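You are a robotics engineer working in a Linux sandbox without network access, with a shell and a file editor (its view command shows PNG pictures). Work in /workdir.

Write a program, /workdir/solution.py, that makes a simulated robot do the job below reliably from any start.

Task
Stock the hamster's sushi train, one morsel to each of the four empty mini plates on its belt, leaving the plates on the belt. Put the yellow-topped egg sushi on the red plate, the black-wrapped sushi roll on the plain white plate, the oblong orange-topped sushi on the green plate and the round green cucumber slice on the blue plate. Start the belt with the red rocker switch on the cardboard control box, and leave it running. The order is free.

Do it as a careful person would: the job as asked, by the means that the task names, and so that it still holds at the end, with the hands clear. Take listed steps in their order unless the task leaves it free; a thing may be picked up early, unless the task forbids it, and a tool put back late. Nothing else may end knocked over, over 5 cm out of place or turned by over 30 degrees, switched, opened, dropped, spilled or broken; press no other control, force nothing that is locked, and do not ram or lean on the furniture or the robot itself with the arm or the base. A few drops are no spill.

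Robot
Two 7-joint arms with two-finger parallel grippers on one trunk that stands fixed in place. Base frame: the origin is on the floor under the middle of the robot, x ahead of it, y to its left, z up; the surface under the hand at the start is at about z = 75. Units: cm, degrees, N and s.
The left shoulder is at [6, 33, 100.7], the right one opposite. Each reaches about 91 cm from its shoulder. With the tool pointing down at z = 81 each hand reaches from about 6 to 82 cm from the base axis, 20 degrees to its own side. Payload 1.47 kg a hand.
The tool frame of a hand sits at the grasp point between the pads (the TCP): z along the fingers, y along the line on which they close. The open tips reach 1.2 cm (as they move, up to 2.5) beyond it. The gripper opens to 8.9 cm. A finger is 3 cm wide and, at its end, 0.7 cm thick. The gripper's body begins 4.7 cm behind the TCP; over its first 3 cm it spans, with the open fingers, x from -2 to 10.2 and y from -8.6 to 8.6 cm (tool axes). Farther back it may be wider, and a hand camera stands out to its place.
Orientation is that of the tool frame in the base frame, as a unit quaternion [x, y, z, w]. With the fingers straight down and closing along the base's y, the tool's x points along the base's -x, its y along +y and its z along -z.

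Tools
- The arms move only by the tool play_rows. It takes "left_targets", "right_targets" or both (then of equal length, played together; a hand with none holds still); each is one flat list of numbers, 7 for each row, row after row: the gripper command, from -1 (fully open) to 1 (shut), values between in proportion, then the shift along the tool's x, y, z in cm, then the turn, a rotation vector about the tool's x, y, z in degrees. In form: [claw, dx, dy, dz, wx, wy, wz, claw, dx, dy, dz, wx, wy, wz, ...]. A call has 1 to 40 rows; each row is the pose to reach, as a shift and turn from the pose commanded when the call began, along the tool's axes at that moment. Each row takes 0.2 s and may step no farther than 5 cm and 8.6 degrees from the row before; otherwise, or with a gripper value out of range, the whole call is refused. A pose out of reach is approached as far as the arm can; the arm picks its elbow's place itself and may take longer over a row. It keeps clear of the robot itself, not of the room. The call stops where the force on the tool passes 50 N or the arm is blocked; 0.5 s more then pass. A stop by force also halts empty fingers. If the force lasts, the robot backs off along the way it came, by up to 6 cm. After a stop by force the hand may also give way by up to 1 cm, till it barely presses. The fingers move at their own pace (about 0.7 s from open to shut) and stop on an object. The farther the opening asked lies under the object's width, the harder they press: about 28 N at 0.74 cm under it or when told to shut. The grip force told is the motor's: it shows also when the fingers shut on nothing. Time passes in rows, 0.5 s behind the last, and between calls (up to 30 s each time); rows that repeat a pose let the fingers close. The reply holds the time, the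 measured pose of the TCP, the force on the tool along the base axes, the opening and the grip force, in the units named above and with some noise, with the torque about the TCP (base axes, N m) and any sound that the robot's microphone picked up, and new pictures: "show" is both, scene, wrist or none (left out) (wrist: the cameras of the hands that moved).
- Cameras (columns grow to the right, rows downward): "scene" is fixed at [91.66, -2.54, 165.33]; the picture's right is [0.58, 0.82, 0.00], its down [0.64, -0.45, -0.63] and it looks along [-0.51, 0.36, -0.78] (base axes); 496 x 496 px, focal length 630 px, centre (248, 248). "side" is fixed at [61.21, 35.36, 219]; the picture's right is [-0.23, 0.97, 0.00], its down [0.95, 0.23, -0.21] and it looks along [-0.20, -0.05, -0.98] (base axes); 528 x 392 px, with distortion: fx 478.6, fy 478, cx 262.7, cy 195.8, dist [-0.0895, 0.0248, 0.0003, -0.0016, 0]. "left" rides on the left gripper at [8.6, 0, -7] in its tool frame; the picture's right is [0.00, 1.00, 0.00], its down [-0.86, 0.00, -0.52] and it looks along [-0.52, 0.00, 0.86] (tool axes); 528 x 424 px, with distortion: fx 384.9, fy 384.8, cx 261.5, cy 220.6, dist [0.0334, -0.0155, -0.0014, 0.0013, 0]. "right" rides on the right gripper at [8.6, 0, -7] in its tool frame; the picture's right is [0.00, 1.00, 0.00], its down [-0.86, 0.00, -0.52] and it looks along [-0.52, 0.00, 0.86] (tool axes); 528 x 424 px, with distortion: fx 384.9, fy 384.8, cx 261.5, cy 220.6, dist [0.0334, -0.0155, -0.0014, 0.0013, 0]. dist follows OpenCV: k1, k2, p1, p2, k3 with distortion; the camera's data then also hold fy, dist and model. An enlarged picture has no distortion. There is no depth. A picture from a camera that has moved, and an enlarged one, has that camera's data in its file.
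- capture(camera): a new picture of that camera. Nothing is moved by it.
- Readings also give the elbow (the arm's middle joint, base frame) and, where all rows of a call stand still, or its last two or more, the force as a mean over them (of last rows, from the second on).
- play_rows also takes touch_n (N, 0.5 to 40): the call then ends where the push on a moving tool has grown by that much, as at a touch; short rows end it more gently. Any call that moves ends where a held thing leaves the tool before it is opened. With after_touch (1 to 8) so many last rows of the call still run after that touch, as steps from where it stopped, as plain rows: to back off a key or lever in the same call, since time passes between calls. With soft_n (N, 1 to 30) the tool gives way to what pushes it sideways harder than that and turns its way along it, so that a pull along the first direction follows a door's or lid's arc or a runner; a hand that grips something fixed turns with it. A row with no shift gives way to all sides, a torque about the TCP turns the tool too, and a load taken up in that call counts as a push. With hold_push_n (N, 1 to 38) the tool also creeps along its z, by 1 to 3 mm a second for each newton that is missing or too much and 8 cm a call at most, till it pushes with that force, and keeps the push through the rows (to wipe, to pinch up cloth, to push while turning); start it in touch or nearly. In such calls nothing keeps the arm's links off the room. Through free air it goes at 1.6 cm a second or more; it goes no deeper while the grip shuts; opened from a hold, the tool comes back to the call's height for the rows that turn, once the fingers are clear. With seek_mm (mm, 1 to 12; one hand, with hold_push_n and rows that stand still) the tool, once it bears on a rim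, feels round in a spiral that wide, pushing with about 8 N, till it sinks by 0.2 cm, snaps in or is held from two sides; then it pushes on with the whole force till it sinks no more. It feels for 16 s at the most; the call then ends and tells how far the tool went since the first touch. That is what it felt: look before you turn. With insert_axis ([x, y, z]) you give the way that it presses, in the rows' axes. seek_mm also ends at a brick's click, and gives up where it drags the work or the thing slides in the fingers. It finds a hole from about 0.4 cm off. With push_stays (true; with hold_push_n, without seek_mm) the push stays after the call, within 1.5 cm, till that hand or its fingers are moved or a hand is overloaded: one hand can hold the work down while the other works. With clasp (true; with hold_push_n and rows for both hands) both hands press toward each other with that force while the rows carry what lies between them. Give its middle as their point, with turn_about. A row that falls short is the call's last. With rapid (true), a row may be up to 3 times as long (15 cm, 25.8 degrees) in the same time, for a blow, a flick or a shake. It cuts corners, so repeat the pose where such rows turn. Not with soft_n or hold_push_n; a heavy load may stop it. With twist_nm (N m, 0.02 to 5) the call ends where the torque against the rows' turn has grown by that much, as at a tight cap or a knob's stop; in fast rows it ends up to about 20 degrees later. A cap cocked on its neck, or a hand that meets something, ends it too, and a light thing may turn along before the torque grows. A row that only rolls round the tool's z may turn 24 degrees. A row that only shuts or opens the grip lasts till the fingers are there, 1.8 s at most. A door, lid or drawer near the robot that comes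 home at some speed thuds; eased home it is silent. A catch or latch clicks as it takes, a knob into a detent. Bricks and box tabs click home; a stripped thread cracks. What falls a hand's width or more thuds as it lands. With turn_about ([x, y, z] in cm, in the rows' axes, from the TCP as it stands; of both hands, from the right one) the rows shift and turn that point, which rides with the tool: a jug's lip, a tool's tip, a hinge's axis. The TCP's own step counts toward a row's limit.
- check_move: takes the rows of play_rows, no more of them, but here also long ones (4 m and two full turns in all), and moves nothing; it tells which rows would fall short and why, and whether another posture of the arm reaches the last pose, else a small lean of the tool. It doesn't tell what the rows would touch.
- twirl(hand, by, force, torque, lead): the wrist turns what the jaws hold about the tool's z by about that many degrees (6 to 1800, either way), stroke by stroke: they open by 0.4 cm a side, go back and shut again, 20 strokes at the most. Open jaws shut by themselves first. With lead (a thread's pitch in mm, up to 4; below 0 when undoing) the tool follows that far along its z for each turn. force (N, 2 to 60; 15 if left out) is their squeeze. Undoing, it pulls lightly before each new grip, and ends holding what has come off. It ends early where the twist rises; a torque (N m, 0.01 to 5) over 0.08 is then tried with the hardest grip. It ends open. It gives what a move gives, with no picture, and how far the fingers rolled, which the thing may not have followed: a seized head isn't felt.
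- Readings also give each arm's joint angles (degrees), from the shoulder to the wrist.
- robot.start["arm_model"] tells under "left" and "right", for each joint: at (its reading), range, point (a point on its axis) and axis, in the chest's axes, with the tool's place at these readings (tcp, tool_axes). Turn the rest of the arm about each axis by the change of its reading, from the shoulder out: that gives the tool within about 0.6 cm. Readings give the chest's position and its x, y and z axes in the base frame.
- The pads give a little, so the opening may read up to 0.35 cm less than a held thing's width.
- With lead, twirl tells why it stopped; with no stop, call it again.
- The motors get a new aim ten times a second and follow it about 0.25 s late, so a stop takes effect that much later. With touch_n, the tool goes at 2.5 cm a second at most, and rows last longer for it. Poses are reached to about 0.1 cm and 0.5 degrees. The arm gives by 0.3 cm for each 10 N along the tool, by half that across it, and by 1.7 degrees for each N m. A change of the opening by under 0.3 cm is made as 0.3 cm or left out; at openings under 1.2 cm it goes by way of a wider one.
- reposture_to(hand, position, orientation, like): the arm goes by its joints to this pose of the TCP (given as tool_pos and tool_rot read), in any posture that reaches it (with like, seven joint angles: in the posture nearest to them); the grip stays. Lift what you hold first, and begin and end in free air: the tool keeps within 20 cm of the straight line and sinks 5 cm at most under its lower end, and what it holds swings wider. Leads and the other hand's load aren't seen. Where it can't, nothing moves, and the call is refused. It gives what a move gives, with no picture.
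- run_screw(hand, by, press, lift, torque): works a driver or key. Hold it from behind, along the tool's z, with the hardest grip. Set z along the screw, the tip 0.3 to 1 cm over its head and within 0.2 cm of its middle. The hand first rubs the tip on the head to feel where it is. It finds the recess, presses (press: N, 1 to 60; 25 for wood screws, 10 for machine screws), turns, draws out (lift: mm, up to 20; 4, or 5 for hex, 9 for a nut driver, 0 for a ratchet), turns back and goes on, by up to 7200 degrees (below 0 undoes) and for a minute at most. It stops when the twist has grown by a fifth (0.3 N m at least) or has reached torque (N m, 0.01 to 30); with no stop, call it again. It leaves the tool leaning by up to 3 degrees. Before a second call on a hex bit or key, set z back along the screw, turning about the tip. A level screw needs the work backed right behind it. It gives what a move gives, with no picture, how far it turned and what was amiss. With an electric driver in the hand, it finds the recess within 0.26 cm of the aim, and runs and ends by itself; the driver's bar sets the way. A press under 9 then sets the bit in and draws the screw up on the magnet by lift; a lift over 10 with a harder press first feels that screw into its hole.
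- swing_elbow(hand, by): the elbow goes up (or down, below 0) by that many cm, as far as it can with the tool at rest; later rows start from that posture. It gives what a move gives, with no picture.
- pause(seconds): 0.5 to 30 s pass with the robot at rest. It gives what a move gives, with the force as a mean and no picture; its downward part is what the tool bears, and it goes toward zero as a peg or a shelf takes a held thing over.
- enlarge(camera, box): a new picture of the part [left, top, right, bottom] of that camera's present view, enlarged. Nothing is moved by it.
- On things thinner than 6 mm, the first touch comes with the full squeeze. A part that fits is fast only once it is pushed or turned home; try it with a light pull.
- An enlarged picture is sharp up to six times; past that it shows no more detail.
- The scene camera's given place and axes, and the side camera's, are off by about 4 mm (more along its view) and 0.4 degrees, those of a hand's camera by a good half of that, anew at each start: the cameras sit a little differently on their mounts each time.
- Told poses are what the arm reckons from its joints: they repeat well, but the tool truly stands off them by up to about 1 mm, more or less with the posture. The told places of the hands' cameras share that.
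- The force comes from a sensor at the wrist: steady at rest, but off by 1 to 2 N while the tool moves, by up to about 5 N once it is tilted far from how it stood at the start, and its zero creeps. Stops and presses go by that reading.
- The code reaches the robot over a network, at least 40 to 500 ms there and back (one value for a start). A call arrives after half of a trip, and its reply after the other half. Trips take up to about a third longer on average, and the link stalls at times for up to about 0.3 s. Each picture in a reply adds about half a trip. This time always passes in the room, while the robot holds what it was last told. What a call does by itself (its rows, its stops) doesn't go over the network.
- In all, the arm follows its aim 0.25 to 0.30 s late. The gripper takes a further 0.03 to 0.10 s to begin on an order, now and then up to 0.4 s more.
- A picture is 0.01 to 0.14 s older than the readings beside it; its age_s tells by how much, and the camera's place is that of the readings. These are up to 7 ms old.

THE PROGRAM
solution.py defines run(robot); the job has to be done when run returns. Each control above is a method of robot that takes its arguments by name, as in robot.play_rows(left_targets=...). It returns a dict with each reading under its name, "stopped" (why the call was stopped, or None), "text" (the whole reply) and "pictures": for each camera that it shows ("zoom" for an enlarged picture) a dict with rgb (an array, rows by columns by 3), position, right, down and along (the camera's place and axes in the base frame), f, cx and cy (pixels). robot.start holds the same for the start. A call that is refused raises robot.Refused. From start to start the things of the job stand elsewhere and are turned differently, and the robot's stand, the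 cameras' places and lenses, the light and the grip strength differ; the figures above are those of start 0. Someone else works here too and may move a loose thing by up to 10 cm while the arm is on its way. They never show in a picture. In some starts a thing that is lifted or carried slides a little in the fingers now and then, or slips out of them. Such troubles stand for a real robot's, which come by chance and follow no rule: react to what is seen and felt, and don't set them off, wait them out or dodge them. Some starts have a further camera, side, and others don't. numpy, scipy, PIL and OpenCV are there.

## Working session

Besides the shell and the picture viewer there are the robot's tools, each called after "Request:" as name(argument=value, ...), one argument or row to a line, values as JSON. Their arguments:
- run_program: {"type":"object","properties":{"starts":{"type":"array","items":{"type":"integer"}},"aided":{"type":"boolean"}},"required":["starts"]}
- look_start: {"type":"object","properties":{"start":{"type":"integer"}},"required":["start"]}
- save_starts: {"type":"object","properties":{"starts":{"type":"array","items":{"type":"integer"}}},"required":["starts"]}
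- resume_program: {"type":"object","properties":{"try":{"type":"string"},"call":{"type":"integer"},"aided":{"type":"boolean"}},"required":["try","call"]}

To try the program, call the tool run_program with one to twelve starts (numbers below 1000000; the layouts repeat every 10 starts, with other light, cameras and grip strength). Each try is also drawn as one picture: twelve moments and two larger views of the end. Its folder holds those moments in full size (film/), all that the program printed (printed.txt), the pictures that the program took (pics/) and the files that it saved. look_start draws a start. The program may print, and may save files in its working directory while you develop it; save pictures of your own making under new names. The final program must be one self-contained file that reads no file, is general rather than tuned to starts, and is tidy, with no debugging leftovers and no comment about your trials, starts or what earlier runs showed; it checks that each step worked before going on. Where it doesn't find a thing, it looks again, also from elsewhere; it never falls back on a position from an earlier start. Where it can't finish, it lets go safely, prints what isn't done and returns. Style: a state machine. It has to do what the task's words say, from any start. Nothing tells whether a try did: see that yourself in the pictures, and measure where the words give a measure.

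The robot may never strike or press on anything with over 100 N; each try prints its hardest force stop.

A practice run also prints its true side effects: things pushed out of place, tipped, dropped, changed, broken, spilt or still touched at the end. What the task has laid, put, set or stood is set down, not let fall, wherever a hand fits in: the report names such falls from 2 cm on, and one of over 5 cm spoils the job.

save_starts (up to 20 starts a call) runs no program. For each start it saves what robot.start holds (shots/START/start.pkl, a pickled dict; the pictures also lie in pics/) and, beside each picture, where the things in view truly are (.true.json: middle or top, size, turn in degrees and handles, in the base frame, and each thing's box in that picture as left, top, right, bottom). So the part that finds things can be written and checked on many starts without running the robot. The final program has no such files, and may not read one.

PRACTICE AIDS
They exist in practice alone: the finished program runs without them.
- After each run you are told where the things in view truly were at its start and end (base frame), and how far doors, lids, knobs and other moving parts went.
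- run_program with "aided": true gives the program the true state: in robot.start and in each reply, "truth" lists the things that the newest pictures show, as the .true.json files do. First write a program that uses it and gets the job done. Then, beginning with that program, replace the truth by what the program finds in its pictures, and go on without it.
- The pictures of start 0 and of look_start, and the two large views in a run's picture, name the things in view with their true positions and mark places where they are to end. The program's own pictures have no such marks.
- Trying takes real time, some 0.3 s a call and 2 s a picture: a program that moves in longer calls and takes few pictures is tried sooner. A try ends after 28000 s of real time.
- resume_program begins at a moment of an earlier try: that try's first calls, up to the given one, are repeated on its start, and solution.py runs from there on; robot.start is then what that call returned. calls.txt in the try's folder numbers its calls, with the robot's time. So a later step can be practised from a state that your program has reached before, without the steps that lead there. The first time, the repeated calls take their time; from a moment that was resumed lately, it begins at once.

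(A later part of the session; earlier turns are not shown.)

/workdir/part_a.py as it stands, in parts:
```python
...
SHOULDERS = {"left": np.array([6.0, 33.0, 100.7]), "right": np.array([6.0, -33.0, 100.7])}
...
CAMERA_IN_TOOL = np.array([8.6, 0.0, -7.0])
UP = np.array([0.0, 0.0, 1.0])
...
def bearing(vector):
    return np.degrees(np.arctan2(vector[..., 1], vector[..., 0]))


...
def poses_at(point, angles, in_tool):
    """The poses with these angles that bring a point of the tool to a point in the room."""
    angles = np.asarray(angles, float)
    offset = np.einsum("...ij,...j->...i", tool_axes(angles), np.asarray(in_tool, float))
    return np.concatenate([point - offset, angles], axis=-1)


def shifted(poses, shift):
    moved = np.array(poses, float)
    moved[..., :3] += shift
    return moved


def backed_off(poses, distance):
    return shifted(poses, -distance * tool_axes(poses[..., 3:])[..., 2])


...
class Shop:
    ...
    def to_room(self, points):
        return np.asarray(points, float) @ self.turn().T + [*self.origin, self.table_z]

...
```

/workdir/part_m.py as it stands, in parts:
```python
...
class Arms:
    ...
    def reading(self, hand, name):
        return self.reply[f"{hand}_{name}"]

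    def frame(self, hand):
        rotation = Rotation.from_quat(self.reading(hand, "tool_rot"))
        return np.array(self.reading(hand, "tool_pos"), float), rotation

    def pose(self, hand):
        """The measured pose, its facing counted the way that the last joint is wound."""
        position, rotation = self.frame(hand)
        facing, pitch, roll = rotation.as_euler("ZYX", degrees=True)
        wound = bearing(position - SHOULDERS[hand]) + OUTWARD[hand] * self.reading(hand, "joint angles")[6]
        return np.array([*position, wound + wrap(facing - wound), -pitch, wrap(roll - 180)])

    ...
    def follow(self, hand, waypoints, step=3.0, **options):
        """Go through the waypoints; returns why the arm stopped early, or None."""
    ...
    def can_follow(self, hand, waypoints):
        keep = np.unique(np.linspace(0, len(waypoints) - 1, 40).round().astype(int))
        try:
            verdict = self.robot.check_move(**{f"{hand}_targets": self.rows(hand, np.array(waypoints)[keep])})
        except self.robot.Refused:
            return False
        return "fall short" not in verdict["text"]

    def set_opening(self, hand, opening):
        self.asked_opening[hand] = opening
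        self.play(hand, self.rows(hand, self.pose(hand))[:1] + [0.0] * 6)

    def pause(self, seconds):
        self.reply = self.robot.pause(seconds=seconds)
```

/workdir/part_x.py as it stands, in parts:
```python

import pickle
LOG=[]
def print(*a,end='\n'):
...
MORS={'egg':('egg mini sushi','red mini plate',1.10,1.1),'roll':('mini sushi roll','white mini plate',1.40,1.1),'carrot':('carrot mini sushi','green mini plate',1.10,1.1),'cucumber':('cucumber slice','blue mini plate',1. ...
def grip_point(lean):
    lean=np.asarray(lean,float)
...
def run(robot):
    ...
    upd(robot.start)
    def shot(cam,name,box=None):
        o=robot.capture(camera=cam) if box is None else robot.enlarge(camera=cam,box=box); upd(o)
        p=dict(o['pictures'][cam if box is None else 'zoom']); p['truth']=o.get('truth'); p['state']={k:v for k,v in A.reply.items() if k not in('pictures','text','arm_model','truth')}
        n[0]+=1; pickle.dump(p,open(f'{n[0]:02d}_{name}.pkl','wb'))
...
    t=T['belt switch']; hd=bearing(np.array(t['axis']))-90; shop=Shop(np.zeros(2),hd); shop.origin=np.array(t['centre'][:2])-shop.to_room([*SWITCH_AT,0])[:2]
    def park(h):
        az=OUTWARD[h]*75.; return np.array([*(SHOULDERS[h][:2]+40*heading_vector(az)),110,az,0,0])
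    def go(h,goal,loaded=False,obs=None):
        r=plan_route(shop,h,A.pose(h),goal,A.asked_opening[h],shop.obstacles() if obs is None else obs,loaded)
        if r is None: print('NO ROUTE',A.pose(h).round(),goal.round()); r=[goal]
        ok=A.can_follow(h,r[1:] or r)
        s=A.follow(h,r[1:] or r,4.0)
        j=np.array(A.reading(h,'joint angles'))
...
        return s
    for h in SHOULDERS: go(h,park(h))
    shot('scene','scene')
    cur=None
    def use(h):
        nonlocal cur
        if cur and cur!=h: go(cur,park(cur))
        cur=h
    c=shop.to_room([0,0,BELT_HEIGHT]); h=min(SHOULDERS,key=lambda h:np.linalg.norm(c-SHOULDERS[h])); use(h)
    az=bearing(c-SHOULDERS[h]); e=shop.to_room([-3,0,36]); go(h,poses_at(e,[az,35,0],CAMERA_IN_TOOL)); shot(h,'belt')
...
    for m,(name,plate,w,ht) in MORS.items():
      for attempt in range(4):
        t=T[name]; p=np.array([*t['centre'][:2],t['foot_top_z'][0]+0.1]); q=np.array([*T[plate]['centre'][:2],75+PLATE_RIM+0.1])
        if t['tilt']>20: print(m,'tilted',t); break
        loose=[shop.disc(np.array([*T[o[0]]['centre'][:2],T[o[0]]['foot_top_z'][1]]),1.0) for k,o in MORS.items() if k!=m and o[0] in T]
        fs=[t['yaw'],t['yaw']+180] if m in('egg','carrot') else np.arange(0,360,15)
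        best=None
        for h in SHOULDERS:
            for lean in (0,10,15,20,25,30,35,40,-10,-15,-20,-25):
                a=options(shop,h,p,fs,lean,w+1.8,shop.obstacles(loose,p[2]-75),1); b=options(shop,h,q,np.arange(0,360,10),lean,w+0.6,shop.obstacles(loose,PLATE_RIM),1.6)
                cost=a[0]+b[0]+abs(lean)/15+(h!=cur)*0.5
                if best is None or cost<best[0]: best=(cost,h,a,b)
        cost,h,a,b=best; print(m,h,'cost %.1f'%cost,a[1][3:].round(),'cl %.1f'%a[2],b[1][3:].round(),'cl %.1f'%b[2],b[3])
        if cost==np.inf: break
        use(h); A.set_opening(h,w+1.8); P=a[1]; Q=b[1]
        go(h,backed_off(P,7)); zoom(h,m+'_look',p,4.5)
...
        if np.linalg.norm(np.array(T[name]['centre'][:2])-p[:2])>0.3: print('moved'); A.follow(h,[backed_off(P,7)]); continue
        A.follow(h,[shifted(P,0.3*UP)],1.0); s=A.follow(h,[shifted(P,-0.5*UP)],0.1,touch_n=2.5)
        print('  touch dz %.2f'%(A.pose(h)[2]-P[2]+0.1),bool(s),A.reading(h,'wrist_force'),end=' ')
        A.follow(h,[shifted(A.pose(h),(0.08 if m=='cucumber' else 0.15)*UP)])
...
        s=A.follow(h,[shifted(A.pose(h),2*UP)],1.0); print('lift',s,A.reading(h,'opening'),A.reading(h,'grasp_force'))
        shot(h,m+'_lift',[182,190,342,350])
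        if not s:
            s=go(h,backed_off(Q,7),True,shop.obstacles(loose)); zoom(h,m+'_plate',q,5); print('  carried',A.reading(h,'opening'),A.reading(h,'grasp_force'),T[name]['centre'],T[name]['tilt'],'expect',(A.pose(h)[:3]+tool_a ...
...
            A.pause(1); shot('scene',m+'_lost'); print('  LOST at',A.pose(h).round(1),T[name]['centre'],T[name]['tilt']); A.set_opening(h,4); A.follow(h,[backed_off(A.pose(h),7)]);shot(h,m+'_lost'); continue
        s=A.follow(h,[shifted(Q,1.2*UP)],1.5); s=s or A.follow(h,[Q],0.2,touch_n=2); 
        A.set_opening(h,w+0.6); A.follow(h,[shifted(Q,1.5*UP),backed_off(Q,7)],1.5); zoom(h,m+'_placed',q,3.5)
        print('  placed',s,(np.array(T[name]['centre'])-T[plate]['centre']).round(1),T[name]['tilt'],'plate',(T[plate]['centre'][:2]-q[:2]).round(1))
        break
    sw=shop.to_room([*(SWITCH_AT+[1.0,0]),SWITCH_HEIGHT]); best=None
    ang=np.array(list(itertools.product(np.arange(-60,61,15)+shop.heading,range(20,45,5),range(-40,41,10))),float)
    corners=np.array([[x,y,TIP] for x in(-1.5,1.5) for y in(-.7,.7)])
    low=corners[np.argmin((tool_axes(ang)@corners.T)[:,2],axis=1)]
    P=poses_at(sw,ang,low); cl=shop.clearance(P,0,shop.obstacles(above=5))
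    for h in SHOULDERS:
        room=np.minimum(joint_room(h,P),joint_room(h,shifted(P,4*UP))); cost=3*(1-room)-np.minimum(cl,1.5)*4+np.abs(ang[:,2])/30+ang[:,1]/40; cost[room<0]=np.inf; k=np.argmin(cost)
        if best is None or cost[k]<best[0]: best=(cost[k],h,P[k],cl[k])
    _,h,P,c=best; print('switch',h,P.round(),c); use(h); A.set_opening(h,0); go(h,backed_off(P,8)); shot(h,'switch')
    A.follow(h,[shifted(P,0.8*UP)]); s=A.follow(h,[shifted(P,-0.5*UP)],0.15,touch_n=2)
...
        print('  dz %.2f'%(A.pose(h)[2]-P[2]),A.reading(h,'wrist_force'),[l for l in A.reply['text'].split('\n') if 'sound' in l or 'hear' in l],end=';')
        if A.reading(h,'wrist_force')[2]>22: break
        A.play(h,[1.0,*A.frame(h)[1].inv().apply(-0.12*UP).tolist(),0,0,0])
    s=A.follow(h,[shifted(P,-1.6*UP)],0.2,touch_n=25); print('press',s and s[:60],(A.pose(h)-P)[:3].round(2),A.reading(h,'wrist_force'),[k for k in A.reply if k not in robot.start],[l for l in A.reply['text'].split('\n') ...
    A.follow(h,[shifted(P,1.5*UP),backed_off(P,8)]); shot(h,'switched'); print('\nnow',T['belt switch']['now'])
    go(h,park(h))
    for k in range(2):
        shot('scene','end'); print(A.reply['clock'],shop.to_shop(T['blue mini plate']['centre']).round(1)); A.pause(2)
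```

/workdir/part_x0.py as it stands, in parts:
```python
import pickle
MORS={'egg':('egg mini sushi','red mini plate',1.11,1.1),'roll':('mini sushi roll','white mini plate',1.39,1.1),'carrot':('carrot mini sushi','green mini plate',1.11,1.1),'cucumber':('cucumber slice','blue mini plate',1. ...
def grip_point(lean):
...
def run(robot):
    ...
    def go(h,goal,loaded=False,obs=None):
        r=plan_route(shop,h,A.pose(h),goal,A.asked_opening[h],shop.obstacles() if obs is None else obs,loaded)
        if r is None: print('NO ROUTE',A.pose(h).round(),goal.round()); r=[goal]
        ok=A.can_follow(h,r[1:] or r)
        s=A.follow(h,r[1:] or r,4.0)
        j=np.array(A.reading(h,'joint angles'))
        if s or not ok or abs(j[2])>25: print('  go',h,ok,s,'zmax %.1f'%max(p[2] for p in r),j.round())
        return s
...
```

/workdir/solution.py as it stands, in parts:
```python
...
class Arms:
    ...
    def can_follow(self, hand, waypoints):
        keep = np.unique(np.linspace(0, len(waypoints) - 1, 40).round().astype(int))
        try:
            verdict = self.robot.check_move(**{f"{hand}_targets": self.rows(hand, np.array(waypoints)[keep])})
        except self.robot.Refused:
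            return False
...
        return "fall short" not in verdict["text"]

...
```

```bash
cd /workdir
python3 - <<'E'
s=open('/workdir/part_x.py').read()
s=s.replace("1.11,1.1)","1.10,1.1)").replace("1.39,1.1","1.40,1.1").replace("1.95,0.5","1.88,0.5")
s=s.replace("import pickle\n","import pickle\nLOG=[]\ndef print(*a,end='\\n'):\n    LOG.append(' '.join(str(x) for x in a)+end); open('log.txt','w').write(''.join(LOG))\nnp.set_printoptions(suppress=True)\n")
s=s.replace("A.set_opening(h,w-0.2); print('grip',A.reading(h,'opening'),A.reading(h,'grasp_force'),end=' ')",
"""for under in (0.05,0.06,0.07,0.08,0.1):
            A.set_opening(h,w+0.4); A.set_opening(h,w-under); f=[A.reading(h,'grasp_force')]; A.pause(0.5); f.append(A.reading(h,'grasp_force')); print('grip',A.reading(h,'opening'),f,end=' ')
            if np.mean(f)>=0.5: break""")
s=s.replace("A.reading(h,'grasp_force')>1:","True:").replace("if s or A.reading(h,'grasp_force')<1:","if s or T[name]['centre'][2]<q[2]+2:")
s=s.replace("if not s and True:","if not s:")
s=s.replace("    t=T['belt switch']; hd","""    def zoom(h,name,X,half):
        pos,rot=A.frame(h); c=rot.inv().apply(X-pos)-CAMERA_IN_TOOL; d=c@[-.519,0,.855]; u=261.5+385*c[1]/d; v=220.6+385*(c@[-.855,0,-.519])/d; r=385*half/d
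        shot(h,name,[int(max(u-r*1.245,0)),int(max(v-r,0)),int(min(u+r*1.245,528)),int(min(v+r,424))])
    t=T['belt switch']; hd""")
s=s.replace("shot(h,m+'_look')","zoom(h,m+'_look',p,4.5)").replace("A.follow(h,[backed_off(P,2.2)]); shot(h,m+'_near')","A.follow(h,[backed_off(P,3.0)]); zoom(h,m+'_near',p,2.8)")
s=s.replace("shot(h,m+'_plate')","zoom(h,m+'_plate',q,5)").replace("shot(h,m+'_placed')","zoom(h,m+'_placed',q,3.5)")
s=s.replace("if s or not ok or abs(j[2])>25: print('  go',h,ok,s,'zmax %.1f'%max(p[2] for p in r),j.round())","if s or not ok or A.reading(h,'elbow')[2]<118: print('  go',h,ok,s,'zmax %.1f'%max(p[2] for p in r),j.round(),A.reading(h,'elbow'),'' if ok else A.why)")
s=s.replace("    for k in range(14):","    for k in range(0):").replace("    A.follow(h,[shifted(P,1.5*UP),backed_off(P,8)])","    s=A.follow(h,[shifted(P,-1.6*UP)],0.2,touch_n=25); print('press',s and s[:60],(A.pose(h)-P)[:3].round(2),A.reading(h,'wrist_force'),[k for k in A.reply if k not in robot.start],[l for l in A.reply['text'].split('\\n') if 'click' in l])\n    A.follow(h,[shifted(P,1.5*UP),backed_off(P,8)])")
s=s.replace("    shot('scene','scene')\n","    shot('scene','scene')\n")
s=s.replace("    for m,(name,plate,w,ht) in MORS.items():\n      for attempt","    e=shop.to_room([-33,-5,36]); go(h,poses_at(e,[bearing(e-SHOULDERS[h]),10,0],CAMERA_IN_TOOL)); shot(h,'table')\n    for m,(name,plate,w,ht) in MORS.items():\n      for attempt")
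open('/workdir/part_x.py','w').write(s)
m=open('/workdir/part_m.py').read().replace('        return "fall short"','        self.why = verdict["text"]\n        return "fall short"')
open('/workdir/solution.py','w').write(open('/workdir/part_a.py').read()+m+s)
E
python3 -c "import solution"
```

```text
(no output)
```

Request:
run_program(
  starts=[11,13,14,15,17,18],
  aided=true,
)

```text
start 11: the program ran to its end; ended at 197 s after 119 calls; force stops 0; side effects: none; picture: runs/007_start11/film.png
truly, at the start (base frame, cm): egg mini sushi middle [67.8, 38.0, 75.5], turned 134.0 degrees; red mini plate middle [70.9, 62.7, 80.8], turned -166.0 degrees; mini sushi roll middle [35.4, 41.5, 75.5], turned 166.0 degrees; white mini plate middle [68.1, 66.0, 80.8], turned -45.0 degrees; carrot mini sushi middle [46.9, 42.2, 75.5], turned 11.0 degrees; green mini plate middle [65.1, 69.3, 80.8], turned -45.0 degrees; cucumber slice middle [69.2, 18.9, 75.2], turned -3.0 degrees; blue mini plate middle [78.9, 60.8, 80.8], turned -45.0 degrees; belt switch middle [80.8, 41.0, 79.8], turned to -11.0 degrees (shut -11.0, open 11.0); cardboard mini stool middle [58.8, 66.5, 77.0], turned -43.0 degrees; dried chicken shred middle [62.3, 71.6, 80.9], turned 3.0 degrees; chequered mini plate middle [62.3, 71.6, 80.8], turned -25.0 degrees; white mini saucer middle [62.3, 65.8, 75.7], turned -45.0 degrees; broccoli floret middle [45.4, 80.1, 76.6], turned -53.0 degrees; cardboard mini crate middle [65.3, 62.5, 76.3], turned -9.0 degrees
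truly, at the end (base frame, cm): egg mini sushi middle [71.7, 62.0, 81.4], turned -120.0 degrees; red mini plate middle [71.7, 61.9, 80.8], turned -166.0 degrees; mini sushi roll middle [68.8, 65.1, 81.3], turned 103.0 degrees; white mini plate middle [68.9, 65.2, 80.8], turned -44.0 degrees; carrot mini sushi middle [65.8, 68.5, 81.4], turned 21.0 degrees; green mini plate middle [65.8, 68.4, 80.8], turned -45.0 degrees; cucumber slice middle [79.8, 61.5, 81.1], turned 141.0 degrees; blue mini plate middle [79.8, 61.5, 80.8], turned -32.0 degrees; belt switch middle [80.9, 41.1, 79.8], turned to 11.0 degrees (shut -11.0, open 11.0); food tray middle [40.3, 81.6, 76.1], turned -45.0 degrees; broccoli floret middle [41.2, 85.0, 76.6], turned -44.0 degrees
truly, parts that move: belt switch turns from -11 (shut) to 11 (open) degrees: -11 at the start, -11 to 11 on the way, 11 at the end; speed dial turns from -120 (shut) to 120 (open) degrees: 0 at the start, 0 to 0 on the way, 0 at the end; direction lever turns from -24 (shut) to 24 (open) degrees: -24 at the start, -24 to -24 on the way, -24 at the end; lantern switch turns from -11 (shut) to 11 (open) degrees: -11 at the start, -11 to -11 on the way, -11 at the end; lap reset button slides from 0 (shut) to 2 (open) mm: -0 at the start, -0 to -0 on the way, -0 at the end

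start 13: the program crashed; ended at 152 s after 94 calls; force stops 0; side effects: none; picture: runs/007_start13/film.png
truly, at the start (base frame, cm): egg mini sushi middle [36.5, -7.8, 75.5], turned -140.0 degrees; red mini plate middle [75.0, -4.4, 80.8], turned 8.0 degrees; mini sushi roll middle [48.2, 13.6, 75.5], turned -73.0 degrees; white mini plate middle [74.8, -1.5, 80.8], turned -90.0 degrees; carrot mini sushi middle [36.0, 15.8, 75.5], turned -128.0 degrees; green mini plate middle [75.0, 3.0, 80.8], turned -90.0 degrees; cucumber slice middle [35.1, -15.3, 75.2], turned -147.0 degrees; blue mini plate middle [78.8, -12.8, 80.8], turned -90.0 degrees; belt switch middle [66.2, -28.2, 79.8], turned to -11.0 degrees (shut -11.0, open 11.0); speed dial middle [66.2, -33.7, 80.2], turned to 0.0 degrees (shut -120.0, open 120.0); direction lever middle [65.4, -39.0, 81.4], turned to -24.0 degrees (shut -24.0, open 24.0); lantern switch middle [66.2, -43.0, 79.8], turned to -11.0 degrees (shut -11.0, open 11.0); lap reset button middle [71.4, -41.6, 81.4], slid to -0.0 (shut 0.0, open 0.2); cardboard mini crate middle [70.4, -2.0, 76.3], turned -54.0 degrees; mini gourd ornament middle [79.5, -6.0, 81.9], turned -90.0 degrees; dusting brush middle [83.0, -34.8, 83.1], turned -91.0 degrees
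truly, at the end (base frame, cm): egg mini sushi middle [75.1, -4.4, 81.4], turned 1.0 degrees; red mini plate middle [75.0, -4.4, 80.8], turned 8.0 degrees; mini sushi roll middle [74.8, -1.6, 81.3], turned -23.0 degrees; white mini plate middle [74.8, -1.5, 80.8], turned -90.0 degrees; carrot mini sushi middle [36.0, 15.8, 75.5], turned -128.0 degrees; green mini plate middle [75.0, 3.0, 80.8], turned -90.0 degrees; cucumber slice middle [35.1, -15.3, 75.2], turned -147.0 degrees; blue mini plate middle [78.8, -12.8, 80.8], turned -90.0 degrees; belt switch middle [66.2, -28.2, 79.8], turned to -11.0 degrees (shut -11.0, open 11.0); food tray middle [66.2, 29.2, 76.1], turned -90.0 degrees; broccoli floret middle [69.2, 31.0, 76.6], turned -89.0 degrees; broccoli floret middle [68.7, 24.5, 76.6], turned -98.0 degrees; wooden board middle [66.5, 53.0, 75.6], turned -88.0 degrees
truly, parts that move: belt switch turns from -11 (shut) to 11 (open) degrees: -11 at the start, -11 to -11 on the way, -11 at the end; speed dial turns from -120 (shut) to 120 (open) degrees: 0 at the start, 0 to 0 on the way, 0 at the end; direction lever turns from -24 (shut) to 24 (open) degrees: -24 at the start, -24 to -24 on the way, -24 at the end; lantern switch turns from -11 (shut) to 11 (open) degrees: -11 at the start, -11 to -11 on the way, -11 at the end; lap reset button slides from 0 (shut) to 2 (open) mm: -0 at the start, -0 to -0 on the way, -0 at the end
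Traceback (most recent call last):
  File "solution.py", line 438, in run
    s=go(h,backed_off(Q,7),True,shop.obstacles(loose)); zoom(h,m+'_plate',q,5); print('  carried',A.reading(h,'opening'),A.reading(h,'grasp_force'),T[name]['centre'],T[name]['tilt'],'expect',(A.pose(h)[:3]+tool_axes(A.pose(h)[3:])@grip_point(Q[4])+(ht/2-0.1)*UP).round(1))
                                                        ~~~~^^^^^^^^^^^^^^^^^^
  File "solution.py", line 389, in zoom
    shot(h,name,[int(max(u-r*1.245,0)),int(max(v-r,0)),int(min(u+r*1.245,528)),int(min(v+r,424))])
    ~~~~^^^^^^^^^^^^^^^^^^^^^^^^^^^^^^^^^^^^^^^^^^^^^^^^^^^^^^^^^^^^^^^^^^^^^^^^^^^^^^^^^^^^^^^^^^
  File "solution.py", line 384, in shot
    o=robot.capture(camera=cam) if box is None else robot.enlarge(camera=cam,box=box); upd(o)
                                                    ~~~~~~~~~~~~~^^^^^^^^^^^^^^^^^^^^
Refused: 1071 is not a number from 0 to 528

start 14: the program ran to its end; ended at 207 s after 118 calls; force stops 0; side effects: none; picture: runs/007_start14/film.png
truly, at the start (base frame, cm): egg mini sushi middle [24.0, 46.8, 75.5], turned 58.0 degrees; red mini plate middle [75.2, 47.2, 80.8], turned -104.0 degrees; mini sushi roll middle [25.1, 41.6, 75.5], turned -110.0 degrees; white mini plate middle [64.8, 48.6, 80.8], turned -90.0 degrees; carrot mini sushi middle [43.7, 26.8, 75.5], turned 74.0 degrees; green mini plate middle [65.0, 53.0, 80.8], turned -90.0 degrees; cucumber slice middle [46.3, 44.7, 75.2], turned 128.0 degrees; blue mini plate middle [68.8, 37.2, 80.8], turned -90.0 degrees; belt switch middle [56.2, 21.8, 79.8], turned to -11.0 degrees (shut -11.0, open 11.0); direction lever middle [55.4, 11.1, 81.4], turned to -24.0 degrees (shut -24.0, open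 24.0); lantern switch middle [56.2, 7.0, 79.8], turned to -11.0 degrees (shut -11.0, open 11.0); speed dial middle [56.2, 16.3, 80.2], turned to 0.0 degrees (shut -120.0, open 120.0); lap reset button middle [61.4, 8.4, 81.4], slid to -0.0 (shut 0.0, open 0.2); water dish middle [55.0, -2.0, 76.5], turned -90.0 degrees; lid middle [68.0, -16.0, 96.0], turned -90.0 degrees; sponge middle [55.0, -13.0, 76.6]
truly, at the end (base frame, cm): egg mini sushi middle [75.4, 43.0, 81.4], turned 169.0 degrees; red mini plate middle [75.2, 43.1, 80.8], turned -104.0 degrees; mini sushi roll middle [64.8, 52.6, 81.3], turned -9.0 degrees; white mini plate middle [64.8, 52.7, 80.8], turned -89.0 degrees; carrot mini sushi middle [65.0, 57.1, 81.4], turned -51.0 degrees; green mini plate middle [65.0, 57.1, 80.8], turned -90.0 degrees; cucumber slice middle [65.6, 39.5, 81.1], turned 119.0 degrees; blue mini plate middle [65.6, 39.6, 80.8], turned -136.0 degrees; belt switch middle [56.2, 21.8, 79.8], turned to 11.0 degrees (shut -11.0, open 11.0)
truly, parts that move: belt switch turns from -11 (shut) to 11 (open) degrees: -11 at the start, -11 to 11 on the way, 11 at the end; direction lever turns from -24 (shut) to 24 (open) degrees: -24 at the start, -24 to -24 on the way, -24 at the end; lantern switch turns from -11 (shut) to 11 (open) degrees: -11 at the start, -11 to -11 on the way, -11 at the end; speed dial turns from -120 (shut) to 120 (open) degrees: 0 at the start, 0 to 0 on the way, 0 at the end; lap reset button slides from 0 (shut) to 2 (open) mm: -0 at the start, -0 to -0 on the way, -0 at the end

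start 15: the program ran to its end; ended at 214 s after 117 calls; force stops 0; side effects: none; picture: runs/007_start15/film.png
truly, at the start (base frame, cm): egg mini sushi middle [43.7, 21.6, 75.5], turned -17.0 degrees; red mini plate middle [79.7, 37.1, 80.8], turned -82.0 degrees; mini sushi roll middle [41.8, 29.8, 75.5], turned 67.0 degrees; white mini plate middle [79.8, 43.6, 80.8], turned -90.0 degrees; carrot mini sushi middle [48.0, 39.6, 75.5], turned 114.0 degrees; green mini plate middle [80.0, 48.0, 80.8], turned -90.0 degrees; cucumber slice middle [54.0, 35.9, 75.2], turned -100.0 degrees; blue mini plate middle [83.8, 32.2, 80.8], turned -90.0 degrees; belt switch middle [71.2, 16.8, 79.8], turned to -11.0 degrees (shut -11.0, open 11.0); direction lever middle [70.4, 6.1, 81.4], turned to -24.0 degrees (shut -24.0, open 24.0); lantern switch middle [71.2, 2.0, 79.8], turned to -11.0 degrees (shut -11.0, open 11.0); speed dial middle [71.2, 11.3, 80.2], turned to 0.0 degrees (shut -120.0, open 120.0); water dish middle [70.0, -7.0, 76.5], turned -90.0 degrees; lap reset button middle [76.4, 3.4, 81.4], slid to -0.0 (shut 0.0, open 0.2); sponge middle [70.0, -18.0, 76.6]
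truly, at the end (base frame, cm): egg mini sushi middle [80.3, 34.2, 81.4], turned -124.0 degrees; red mini plate middle [80.4, 34.4, 80.8], turned -52.0 degrees; mini sushi roll middle [79.6, 40.6, 81.3], turned -8.0 degrees; white mini plate middle [79.8, 40.7, 80.8], turned -89.0 degrees; carrot mini sushi middle [79.8, 45.1, 81.4], turned -179.0 degrees; green mini plate middle [79.9, 45.1, 80.8], turned -89.0 degrees; cucumber slice middle [86.5, 32.2, 81.1], turned 32.0 degrees; blue mini plate middle [86.6, 32.2, 80.8], turned -58.0 degrees; belt switch middle [71.2, 16.8, 79.8], turned to 11.0 degrees (shut -11.0, open 11.0)
truly, parts that move: belt switch turns from -11 (shut) to 11 (open) degrees: -11 at the start, -11 to 11 on the way, 11 at the end; direction lever turns from -24 (shut) to 24 (open) degrees: -24 at the start, -24 to -24 on the way, -24 at the end; lantern switch turns from -11 (shut) to 11 (open) degrees: -11 at the start, -11 to -11 on the way, -11 at the end; speed dial turns from -120 (shut) to 120 (open) degrees: 0 at the start, 0 to 0 on the way, 0 at the end; lap reset button slides from 0 (shut) to 2 (open) mm: -0 at the start, -0 to -0 on the way, -0 at the end

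start 17: the program ran to its end; ended at 178 s after 125 calls; force stops 0; side effects: none; picture: runs/007_start17/film.png
truly, at the start (base frame, cm): egg mini sushi middle [43.9, -2.8, 75.5], turned -63.0 degrees; red mini plate middle [69.7, 27.1, 80.8], turned -82.0 degrees; mini sushi roll middle [38.9, 15.0, 75.5], turned 53.0 degrees; white mini plate middle [69.8, 33.5, 80.8], turned -90.0 degrees; carrot mini sushi middle [44.5, 51.5, 75.5], turned -18.0 degrees; green mini plate middle [70.0, 38.0, 80.8], turned -90.0 degrees; cucumber slice middle [44.3, 23.8, 75.2], turned -67.0 degrees; blue mini plate middle [73.8, 22.2, 80.8], turned -90.0 degrees; belt switch middle [61.2, 6.8, 79.8], turned to -11.0 degrees (shut -11.0, open 11.0); direction lever middle [60.4, -4.0, 81.4], turned to -24.0 degrees (shut -24.0, open 24.0); speed dial middle [61.2, 1.3, 80.2], turned to 0.0 degrees (shut -120.0, open 120.0); lantern switch middle [61.2, -8.0, 79.8], turned to -11.0 degrees (shut -11.0, open 11.0); lap reset button middle [66.4, -6.6, 81.4], slid to -0.0 (shut 0.0, open 0.2); water dish middle [60.0, -17.0, 76.5], turned -90.0 degrees; cardboard mini stool middle [63.6, 40.4, 77.0], turned -88.0 degrees; broccoli floret middle [63.7, 59.5, 76.6], turned -98.0 degrees
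truly, at the end (base frame, cm): egg mini sushi middle [69.6, 33.8, 81.4], turned -10.0 degrees; red mini plate middle [69.7, 33.8, 80.8], turned -82.0 degrees; mini sushi roll middle [69.7, 40.2, 81.3], turned 103.0 degrees; white mini plate middle [69.8, 40.2, 80.8], turned -89.0 degrees; carrot mini sushi middle [70.3, 44.7, 81.4], turned 10.0 degrees; green mini plate middle [70.3, 44.6, 80.8], turned -110.0 degrees; cucumber slice middle [70.0, 27.0, 81.1], turned 115.0 degrees; blue mini plate middle [69.9, 27.0, 80.8], turned -163.0 degrees; belt switch middle [61.2, 6.8, 79.8], turned to 11.0 degrees (shut -11.0, open 11.0)
truly, parts that move: belt switch turns from -11 (shut) to 11 (open) degrees: -11 at the start, -11 to 11 on the way, 11 at the end; direction lever turns from -24 (shut) to 24 (open) degrees: -24 at the start, -24 to -24 on the way, -24 at the end; speed dial turns from -120 (shut) to 120 (open) degrees: 0 at the start, 0 to 0 on the way, 0 at the end; lantern switch turns from -11 (shut) to 11 (open) degrees: -11 at the start, -11 to -11 on the way, -11 at the end; lap reset button slides from 0 (shut) to 2 (open) mm: -0 at the start, -0 to -0 on the way, -0 at the end

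start 18: the program ran to its end; ended at 180 s after 122 calls; force stops 0; side effects: none; picture: runs/007_start18/film.png
truly, at the start (base frame, cm): egg mini sushi middle [50.8, 49.4, 75.5], turned 82.0 degrees; red mini plate middle [66.7, 60.6, 80.8], turned -123.0 degrees; mini sushi roll middle [50.9, 44.3, 75.5], turned -130.0 degrees; white mini plate middle [61.0, 66.1, 80.8], turned -45.0 degrees; carrot mini sushi middle [30.8, 38.8, 75.5], turned -165.0 degrees; green mini plate middle [58.0, 69.3, 80.8], turned -45.0 degrees; cucumber slice middle [48.9, 23.2, 75.2], turned 161.0 degrees; blue mini plate middle [71.8, 60.8, 80.8], turned -45.0 degrees; belt switch middle [73.8, 41.0, 79.8], turned to -11.0 degrees (shut -11.0, open 11.0); cardboard mini stool middle [51.7, 66.5, 77.0], turned -43.0 degrees; cardboard mini crate middle [58.2, 62.5, 76.3], turned -9.0 degrees; white mini saucer middle [55.2, 65.9, 75.7], turned -45.0 degrees; chequered mini plate middle [55.2, 71.7, 80.8], turned -25.0 degrees; mini pagoda ornament middle [65.4, 68.1, 82.0], turned -50.0 degrees; mini gourd ornament middle [67.5, 66.2, 81.9], turned -45.0 degrees; mini bonsai ornament middle [63.7, 70.4, 81.8], turned -51.0 degrees
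truly, at the end (base frame, cm): egg mini sushi middle [61.5, 65.4, 81.4], turned 24.0 degrees; red mini plate middle [61.6, 65.3, 80.8], turned -138.0 degrees; mini sushi roll middle [56.0, 71.1, 81.3], turned -104.0 degrees; white mini plate middle [56.0, 71.0, 80.8], turned -44.0 degrees; carrot mini sushi middle [53.4, 74.4, 81.4], turned -173.0 degrees; green mini plate middle [53.3, 74.4, 80.8], turned -67.0 degrees; cucumber slice middle [65.5, 61.7, 81.1], turned -109.0 degrees; blue mini plate middle [65.5, 61.7, 80.8], turned -119.0 degrees; belt switch middle [73.8, 41.1, 79.8], turned to 11.0 degrees (shut -11.0, open 11.0); food pellet middle [18.0, 91.6, 76.8], turned -42.0 degrees; food tray middle [33.2, 81.6, 76.1], turned -45.0 degrees; broccoli floret middle [34.1, 85.0, 76.6], turned -44.0 degrees; broccoli floret middle [38.3, 80.1, 76.6], turned -53.0 degrees; apple piece middle [15.5, 98.8, 76.7], turned -39.0 degrees; wooden board middle [16.6, 98.6, 75.6], turned -43.0 degrees
truly, parts that move: belt switch turns from -11 (shut) to 11 (open) degrees: -11 at the start, -11 to 11 on the way, 11 at the end; speed dial turns from -120 (shut) to 120 (open) degrees: 0 at the start, 0 to 0 on the way, 0 at the end; direction lever turns from -24 (shut) to 24 (open) degrees: -24 at the start, -24 to -24 on the way, -24 at the end; lantern switch turns from -11 (shut) to 11 (open) degrees: -11 at the start, -11 to -11 on the way, -11 at the end; lap reset button slides from 0 (shut) to 2 (open) mm: -0 at the start, -0 to -0 on the way, -0 at the end
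```

```bash
cd /workdir; for d in $(ls -d runs/* | tail -6); do echo == $d; cat $d/log.txt | sed 's/touch dz/t/; s/True \[[^]]*\]//' | cut -c1-260; done
```

```text
== runs/007_start11
  go right False None zmax 110.0 [-34. -19. -34. 110. -10.  85.  10.] [0.09, -32.52, 129.89] right hand would fall short: row 28, 29, 30, 31, 32, 33, 34, 35, 36, 37, 38, 39, 40 (row 28: the arm would meet the robot's body; short by 0.6 cm and 115.0 degrees; an
egg left cost 3.4 [-46.  30.  -0.] cl 1.9 [60. 30.  0.] cl 1.3 True
  t 0.05  grip 1.12 [1.1, 0.7] lift None 1.12 1.0
  carried 1.12 1.1 [69.0, 59.7, 87.5] 0 expect [69.  59.6 87.6]
  placed None [0.  0.1 0.6] 3 plate [0. 0.]
roll left cost 4.9 [105.  20.   0.] cl 6.5 [40. 20.  0.] cl 0.7 True
  t -0.02  grip 1.36 [0.9, 0.8] lift None 1.36 1.0
  carried 1.36 0.3 [66.3, 64.3, 88.1] 0 expect [66.3 64.3 88.2]
  placed None [-0.1 -0.1  0.5] 0 plate [0. 0.]
carrot left cost 5.0 [11.  0.  0.] cl 11.9 [20.  0.  0.] cl 0.6 True
  t 0.03  grip 1.08 [0.2, 0.9] lift None 1.08 0.6
  go left True None zmax 90.6 [-20.  57. -29.  45.  25.  83. -20.] [30.61, 44.5, 112.79] 
  carried 1.08 0.5 [65.2, 69.1, 88.4] 1 expect [65.3 69.2 88.4]
  placed stopped in row 7 (left hand): the force on the tool changed by as much as was asked; the commanded pose now lies on the row's line, as far along as the tool got [-0.1  0.   0.6] 0 plate [0. 0.]
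cucumber left cost 2.8 [-60.  35.  -0.] cl 9.4 [70. 35.  0.] cl 1.5 True
  t -0.04  grip 1.88 [0.1, 0.0] grip 1.84 [1.7, 1.2] lift None 1.84 1.6
  go left True None zmax 96.4 [ 19.  64. -57.  65.  24.  50.  50.] [33.4, 28.07, 111.2] 
  carried 1.84 1.0 [77.7, 57.0, 87.1] 0 expect [77.7 57.  87.1]
  placed None [0.  0.1 0.3] 2 plate [0. 0.]
switch left [82. 41. 83.  0. 20. 40.] 0.7943962097167969
  go left True None zmax 97.3 [ 36.  67. -55.  60.   6.  56.  16.] [31.38, 20.12, 109.29] 
press None [ 0.09  0.06 -0.32] [-4.2, 1.1, 15.5] ["left joints allow a turn about the tool's z of"] []

now 11.0
190.9 [-5.   2.5  5.8]
194.0 [-5.  -6.8  5.8]
== runs/007_start13
  go left False None zmax 110.0 [-34. -19. -34. 110. -10.  85.  10.] [0.0, 32.42, 129.9] left hand would fall short: row 28, 29, 30, 31, 32, 33, 34, 35, 36, 37, 38, 39, 40 (row 28: the arm would meet the robot's body; short by 0.6 cm and 137.0 degrees; another
  go right False None zmax 110.0 [  1. -34. -55. 109. -28.  92.  26.] [-7.8, -37.51, 126.69] right hand would fall short: row 28, 29, 30, 31, 32, 33, 34, 35, 36, 37, 38, 39, 40 (row 28: the arm would meet the robot's body; short by 0.6 cm and 144.0 degrees; an
egg left cost 4.4 [-140.   35.   -0.] cl 4.1 [ 0. 35.  0.] cl 1.2 True
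  t 0.00  grip 1.12 [0.3, 0.9] lift None 1.12 1.5
  go left True None zmax 89.7 [ 71.  56. -53.  81.  34.  32.  19.] [18.49, 9.91, 114.69] 
  carried 1.12 0.7 [71.1, -4.4, 87.3] 0 expect [71.  -4.4 87.3]
  placed None [0.1 0.  0.6] 5 plate [0. 0.]
roll right cost 6.7 [-0. 20. -0.] cl 7.6 [50. 20.  0.] cl 0.4 True
  t -0.00  grip 1.34 [1.0, 0.7] lift None 1.34 0.5
  go right True None zmax 90.5 [ -5.  53.  45.  67. -31.  53. -14.] [31.9, -31.61, 115.19] 
  carried 1.34 0.1 [73.2, -3.5, 88.1] 0 expect [73.3 -3.4 88.1]
  placed None [ 0.  -0.1  0.5] 0 plate [0. 0.]
carrot left cost 5.2 [52. 25.  0.] cl 19.0 [ 0. 25.  0.] cl 0.9 True
  go left False the arm fell short zmax 110.0 [ 104.  118. -135.  161.   55.  114.    2.] [2.7, 5.29, 90.29] left hand would fall short: row 25, 26, 27, 28, 29, 30, 31, 32, 33, 34, 35, 36, 37, 38 (row 25: the arm would meet the robot's body; short by 1.9 cm an
  t 16.29  grip 0.99 [0.2, 0.0] grip 0.99 [0.0, 0.1] grip 0.99 [0.1, 0.0] grip 0.99 [0.0, 0.1] grip 0.99 [0.1, 0.1] lift None 0.99 0.1
  go left False the arm fell short zmax 96.3 [ 106.  118. -129.  158.   63.  113.    4.] [2.19, 5.61, 89.8] left hand would fall short: row 5, 6, 7, 8 (row 5: the arm would meet the robot's body; short by 2.0 cm and 1.0 degrees; another posture of the arm reac
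== runs/007_start14
  go right False None zmax 110.0 [-31. -19. -36. 110. -11.  86.  10.] [-0.4, -32.7, 129.8] right hand would fall short: row 34 (row 34: the arm would meet the robot's body; short by 1.0 cm and 3.0 degrees; another posture of the arm reaches the last pose)
egg left cost 11.7 [ 58. -10.   0.] cl 1.1 [170. -10.   0.] cl 1.2 False
  t 0.01  grip 1.08 [0.0, 0.3] grip 1.04 [1.2, 1.0] lift None 1.04 1.3
  carried 1.04 1.5 [74.1, 47.5, 88.6] 0 expect [74.  47.6 88.6]
  placed None [ 0.1 -0.1  0.6] 2 plate [0. 0.]
roll left cost 5.6 [ 30. -25.   0.] cl 9.7 [130. -25.   0.] cl 0.7 True
  t -0.03  grip 1.36 [1.2, 1.1] lift None 1.36 1.1
  carried 1.36 1.3 [63.0, 50.7, 87.8] 0 expect [63.  50.8 87.8]
  placed None [ 0.  -0.1  0.5] 0 plate [0. 0.]
carrot left cost 6.7 [74. 30.  0.] cl 1.4 [-50.  30.  -0.] cl 0.7 True
  t -0.01  grip 1.12 [1.1, 0.4] lift None 1.12 0.7
  carried 1.12 0.4 [62.9, 55.6, 87.5] 0 expect [62.9 55.7 87.6]
  placed None [0.1 0.  0.6] 1 plate [0. 0.]
cucumber left cost 1.0 [15.  0.  0.] cl 2.1 [50.  0.  0.] cl 1.4 True
  t -0.06  grip 1.88 [1.5, 1.0] lift None 1.88 0.6
  carried 1.88 1.1 [68.8, 37.1, 88.3] 0 expect [68.8 37.2 88.2]
  placed None [0.  0.  0.3] 1 plate [0. 0.]
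switch left [ 57.  21.  83. -30.  20.  40.] 1.2399922370910645
press stopped in row 10 (left hand): the force on the tool changed [ 0.13 -0.04 -0.25] [0.4, 0.9, 3.1] ["left joints allow a turn about the tool's z of", 'stopped in row 10 (left hand)'] []

now 11.0
200.4 [-4.9  9.   5.8]
203.7 [-5.1 -0.9  5.8]
== runs/007_start15
  go right False None zmax 110.0 [-41. -17. -28. 110.  -8.  85.   7.] [1.31, -32.11, 130.1] right hand would fall short: row 28, 29, 30, 31, 32, 33, 34, 35, 36, 37, 38, 39, 40 (row 28: the arm would meet the robot's body; short by 0.6 cm and 120.0 degrees; ano
egg left cost 2.9 [-17. -25.  -0.] cl 4.4 [-150.  -25.   -0.] cl 1.5 True
  t 0.04  grip 1.12 [0.5, 1.1] lift None 1.12 0.8
  carried 1.12 0.9 [77.0, 35.7, 87.9] 0 expect [77.1 35.7 88. ]
  placed None [-0.1 -0.1  0.6] 3 plate [0.  0.1]
roll left cost 4.0 [75. 20.  0.] cl 7.8 [-0. 20. -0.] cl 0.9 True
  go left False None zmax 91.5 [-31. -14.  50. 150. -15.  41. 104.] [5.0, 27.71, 130.0] left hand would fall short: row 31, 32, 33, 34, 35, 36, 37, 38, 39, 40 (row 31: joint 7 at its end (1 is at the shoulder); short by 0.2 cm and 94.0 degrees; another posture
  t -0.03  grip 1.35 [0.9, 1.0] lift None 1.35 0.0
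  go left True None zmax 90.5 [-43.  54.  54.  74. -48.  54.  14.] [27.49, 47.22, 115.59] 
  carried 1.35 0.3 [77.3, 43.8, 87.8] 1 expect [77.4 43.8 87.9]
  placed None [-0.1 -0.1  0.5] 0 plate [ 0.  -0.1]
carrot left cost 4.6 [-66.  25.  -0.] cl 3.3 [ 0. 25.  0.] cl 0.9 True
  go left True None zmax 90.5 [-110.   60.   89.  137.  -47.   52.  -55.] [2.1, 58.61, 115.3] 
  t 0.07  grip 1.12 [1.0, 1.5] lift None 1.12 0.9
  go left True None zmax 90.3 [-51.  53.  55.  80. -49.  45.  12.] [25.18, 49.69, 116.09] 
  carried 1.12 1.8 [76.9, 48.2, 87.8] 0 expect [77.  48.2 87.9]
  placed None [-0.2  0.   0.6] 2 plate [0. 0.]
cucumber left cost 2.8 [-60.  30.  -0.] cl 8.3 [40. 30.  0.] cl 1.4 True
  go left True None zmax 90.3 [-100.   61.   83.  133.  -48.   42.  -47.] [6.8, 59.4, 114.5] 
  t 0.06  grip 1.85 [0.6, 1.2] lift None 1.85 1.2
  go left True None zmax 90.1 [-12.  51.  33.  66. -58.  58.  74.] [31.71, 35.29, 115.6] 
  carried 1.85 1.1 [81.1, 30.0, 87.4] 1 expect [81.1 30.  87.4]
  placed None [0.  0.  0.3] 2 plate [0. 0.]
switch left [ 72.  16.  83. -30.  20.  40.] 1.2399922370910645
press None [ 0.13 -0.02 -0.32] [-6.1, 2.3, 17.0] ["left joints allow a turn about the tool's z of"] []

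now 11.0
207.1 [-5.1  2.7  5.8]
210.6 [-5.1 -7.7  5.8]
== runs/007_start17
  go right False None zmax 110.0 [-50. -16. -21. 110.  -6.  85.   6.] [2.41, -31.7, 130.19] right hand would fall short: row 28, 29, 30, 31, 32, 33, 34, 35, 36, 37, 38, 39, 40 (row 28: the arm would meet the robot's body; short by 0.6 cm and 125.0 degrees; ano
egg left cost 0.4 [-63.   0.  -0.] cl 5.3 [-10.   0.  -0.] cl 1.4 True
  t 0.01  grip 1.11 [0.0, 0.0] grip 1.05 [0.9, 0.5] lift None 1.05 0.6
  carried 1.05 1.1 [69.8, 27.1, 88.4] 0 expect [69.8 27.1 88.5]
  placed None [0.  0.  0.6] 1 plate [0. 0.]
roll left cost 2.9 [-30.   0.  -0.] cl 6.1 [20.  0.  0.] cl 1.0 True
  t -0.04  grip 1.41 [0.6, 0.5] lift None 1.41 0.6
  carried 1.35 0.9 [69.8, 33.5, 88.6] 0 expect [69.7 33.5 88.7]
  placed None [-0.1  0.   0.5] 0 plate [0. 0.]
carrot left cost 4.1 [-18.   0.  -0.] cl 8.1 [30.  0.  0.] cl 0.6 True
  t -0.01  grip 1.11 [0.8, 0.0] grip 1.05 [1.2, 0.6] lift None 1.05 1.2
  carried 1.05 1.7 [70.0, 38.0, 88.5] 0 expect [69.9 38.  88.6]
  placed None [0.  0.1 0.6] 1 plate [0. 0.]
cucumber left cost 1.3 [-15. -10.  -0.] cl 5.4 [-120.  -10.   -0.] cl 1.5 True
  t -0.04  grip 1.89 [0.0, 0.2] grip 1.83 [1.4, 1.3] lift None 1.83 1.8
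  go left True None zmax 90.7 [-10.  52.  44.  61. -44.  78. -90.] [31.81, 33.99, 115.6] 
  carried 1.83 2.2 [73.1, 21.1, 88.2] 0 expect [73.1 21.1 88.1]
  placed None [0.  0.1 0.3] 2 plate [ 0.  -0.1]
switch left [ 62.   6.  83. -30.  20.  40.] 1.2399922370910645
press None [ 0.1  -0.04 -0.35] [-6.4, 4.7, 19.8] ["left joints allow a turn about the tool's z of"] []

now 11.0
172.4 [-5.1  7.8  5.8]
175.0 [-5.1 -0.2  5.8]
== runs/007_start18
  go right False None zmax 110.0 [-33. -19. -34. 110. -10.  85.  10.] [-0.09, -32.5, 129.77] right hand would fall short: row 28, 29, 30, 31, 32, 33, 34, 35, 36, 37, 38, 39, 40 (row 28: the arm would meet the robot's body; short by 0.6 cm and 118.0 degrees; an
egg left cost 0.4 [82.  0.  0.] cl 2.2 [40.  0.  0.] cl 1.6 True
  t 0.02  grip 1.12 [0.4, 0.3] grip 1.05 [0.3, 0.2] grip 1.08 [0.7, 0.9] lift None 1.08 0.5
  carried 1.08 0.4 [66.6, 60.6, 88.5] 0 expect [66.7 60.6 88.5]
  placed None [-0.1  0.   0.6] 4 plate [0. 0.]
roll left cost 0.6 [15.  0.  0.] cl 5.1 [40.  0.  0.] cl 1.4 True
  t -0.01  grip 1.4 [0.2, 0.9] lift None 1.4 0.1
  carried 1.4 0.1 [61.0, 66.2, 88.5] 0 expect [61.  66.1 88.5]
  placed None [0.  0.1 0.5] 0 plate [0. 0.]
carrot left cost 4.7 [15.  0.  0.] cl 11.0 [30.  0.  0.] cl 1.0 True
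  t 0.02  grip 1.05 [0.9, 1.0] lift None 1.05 0.5
  carried 1.05 1.2 [58.0, 69.3, 88.7] 1 expect [58.1 69.2 88.7]
  placed None [0.  0.  0.6] 0 plate [0. 0.]
cucumber left cost 2.6 [-75.  30.  -0.] cl 14.7 [90. 30.  0.] cl 1.5 True
  t -0.06  grip 1.89 [0.6, 0.9] lift None 1.89 0.4
  go left True None zmax 90.2 [ 22.  64. -64.  66.  29.  64.  64.] [33.22, 27.29, 111.4] 
  carried 1.89 0.7 [71.9, 57.3, 87.1] 0 expect [71.9 57.2 87. ]
  placed None [0.  0.  0.3] 1 plate [0. 0.]
switch left [75. 41. 83. 15. 20. 40.] 1.2399922370910645
  go left True None zmax 97.4 [ 41.  66. -60.  64.   9.  67.  26.] [29.99, 18.09, 109.99] 
press None [ 0.15  0.03 -0.41] [-4.4, -0.9, 16.3] ["left joints allow a turn about the tool's z of"] []

now 11.0
174.0 [-5.   8.9  5.8]
176.8 [-5.   0.5  5.8]
```

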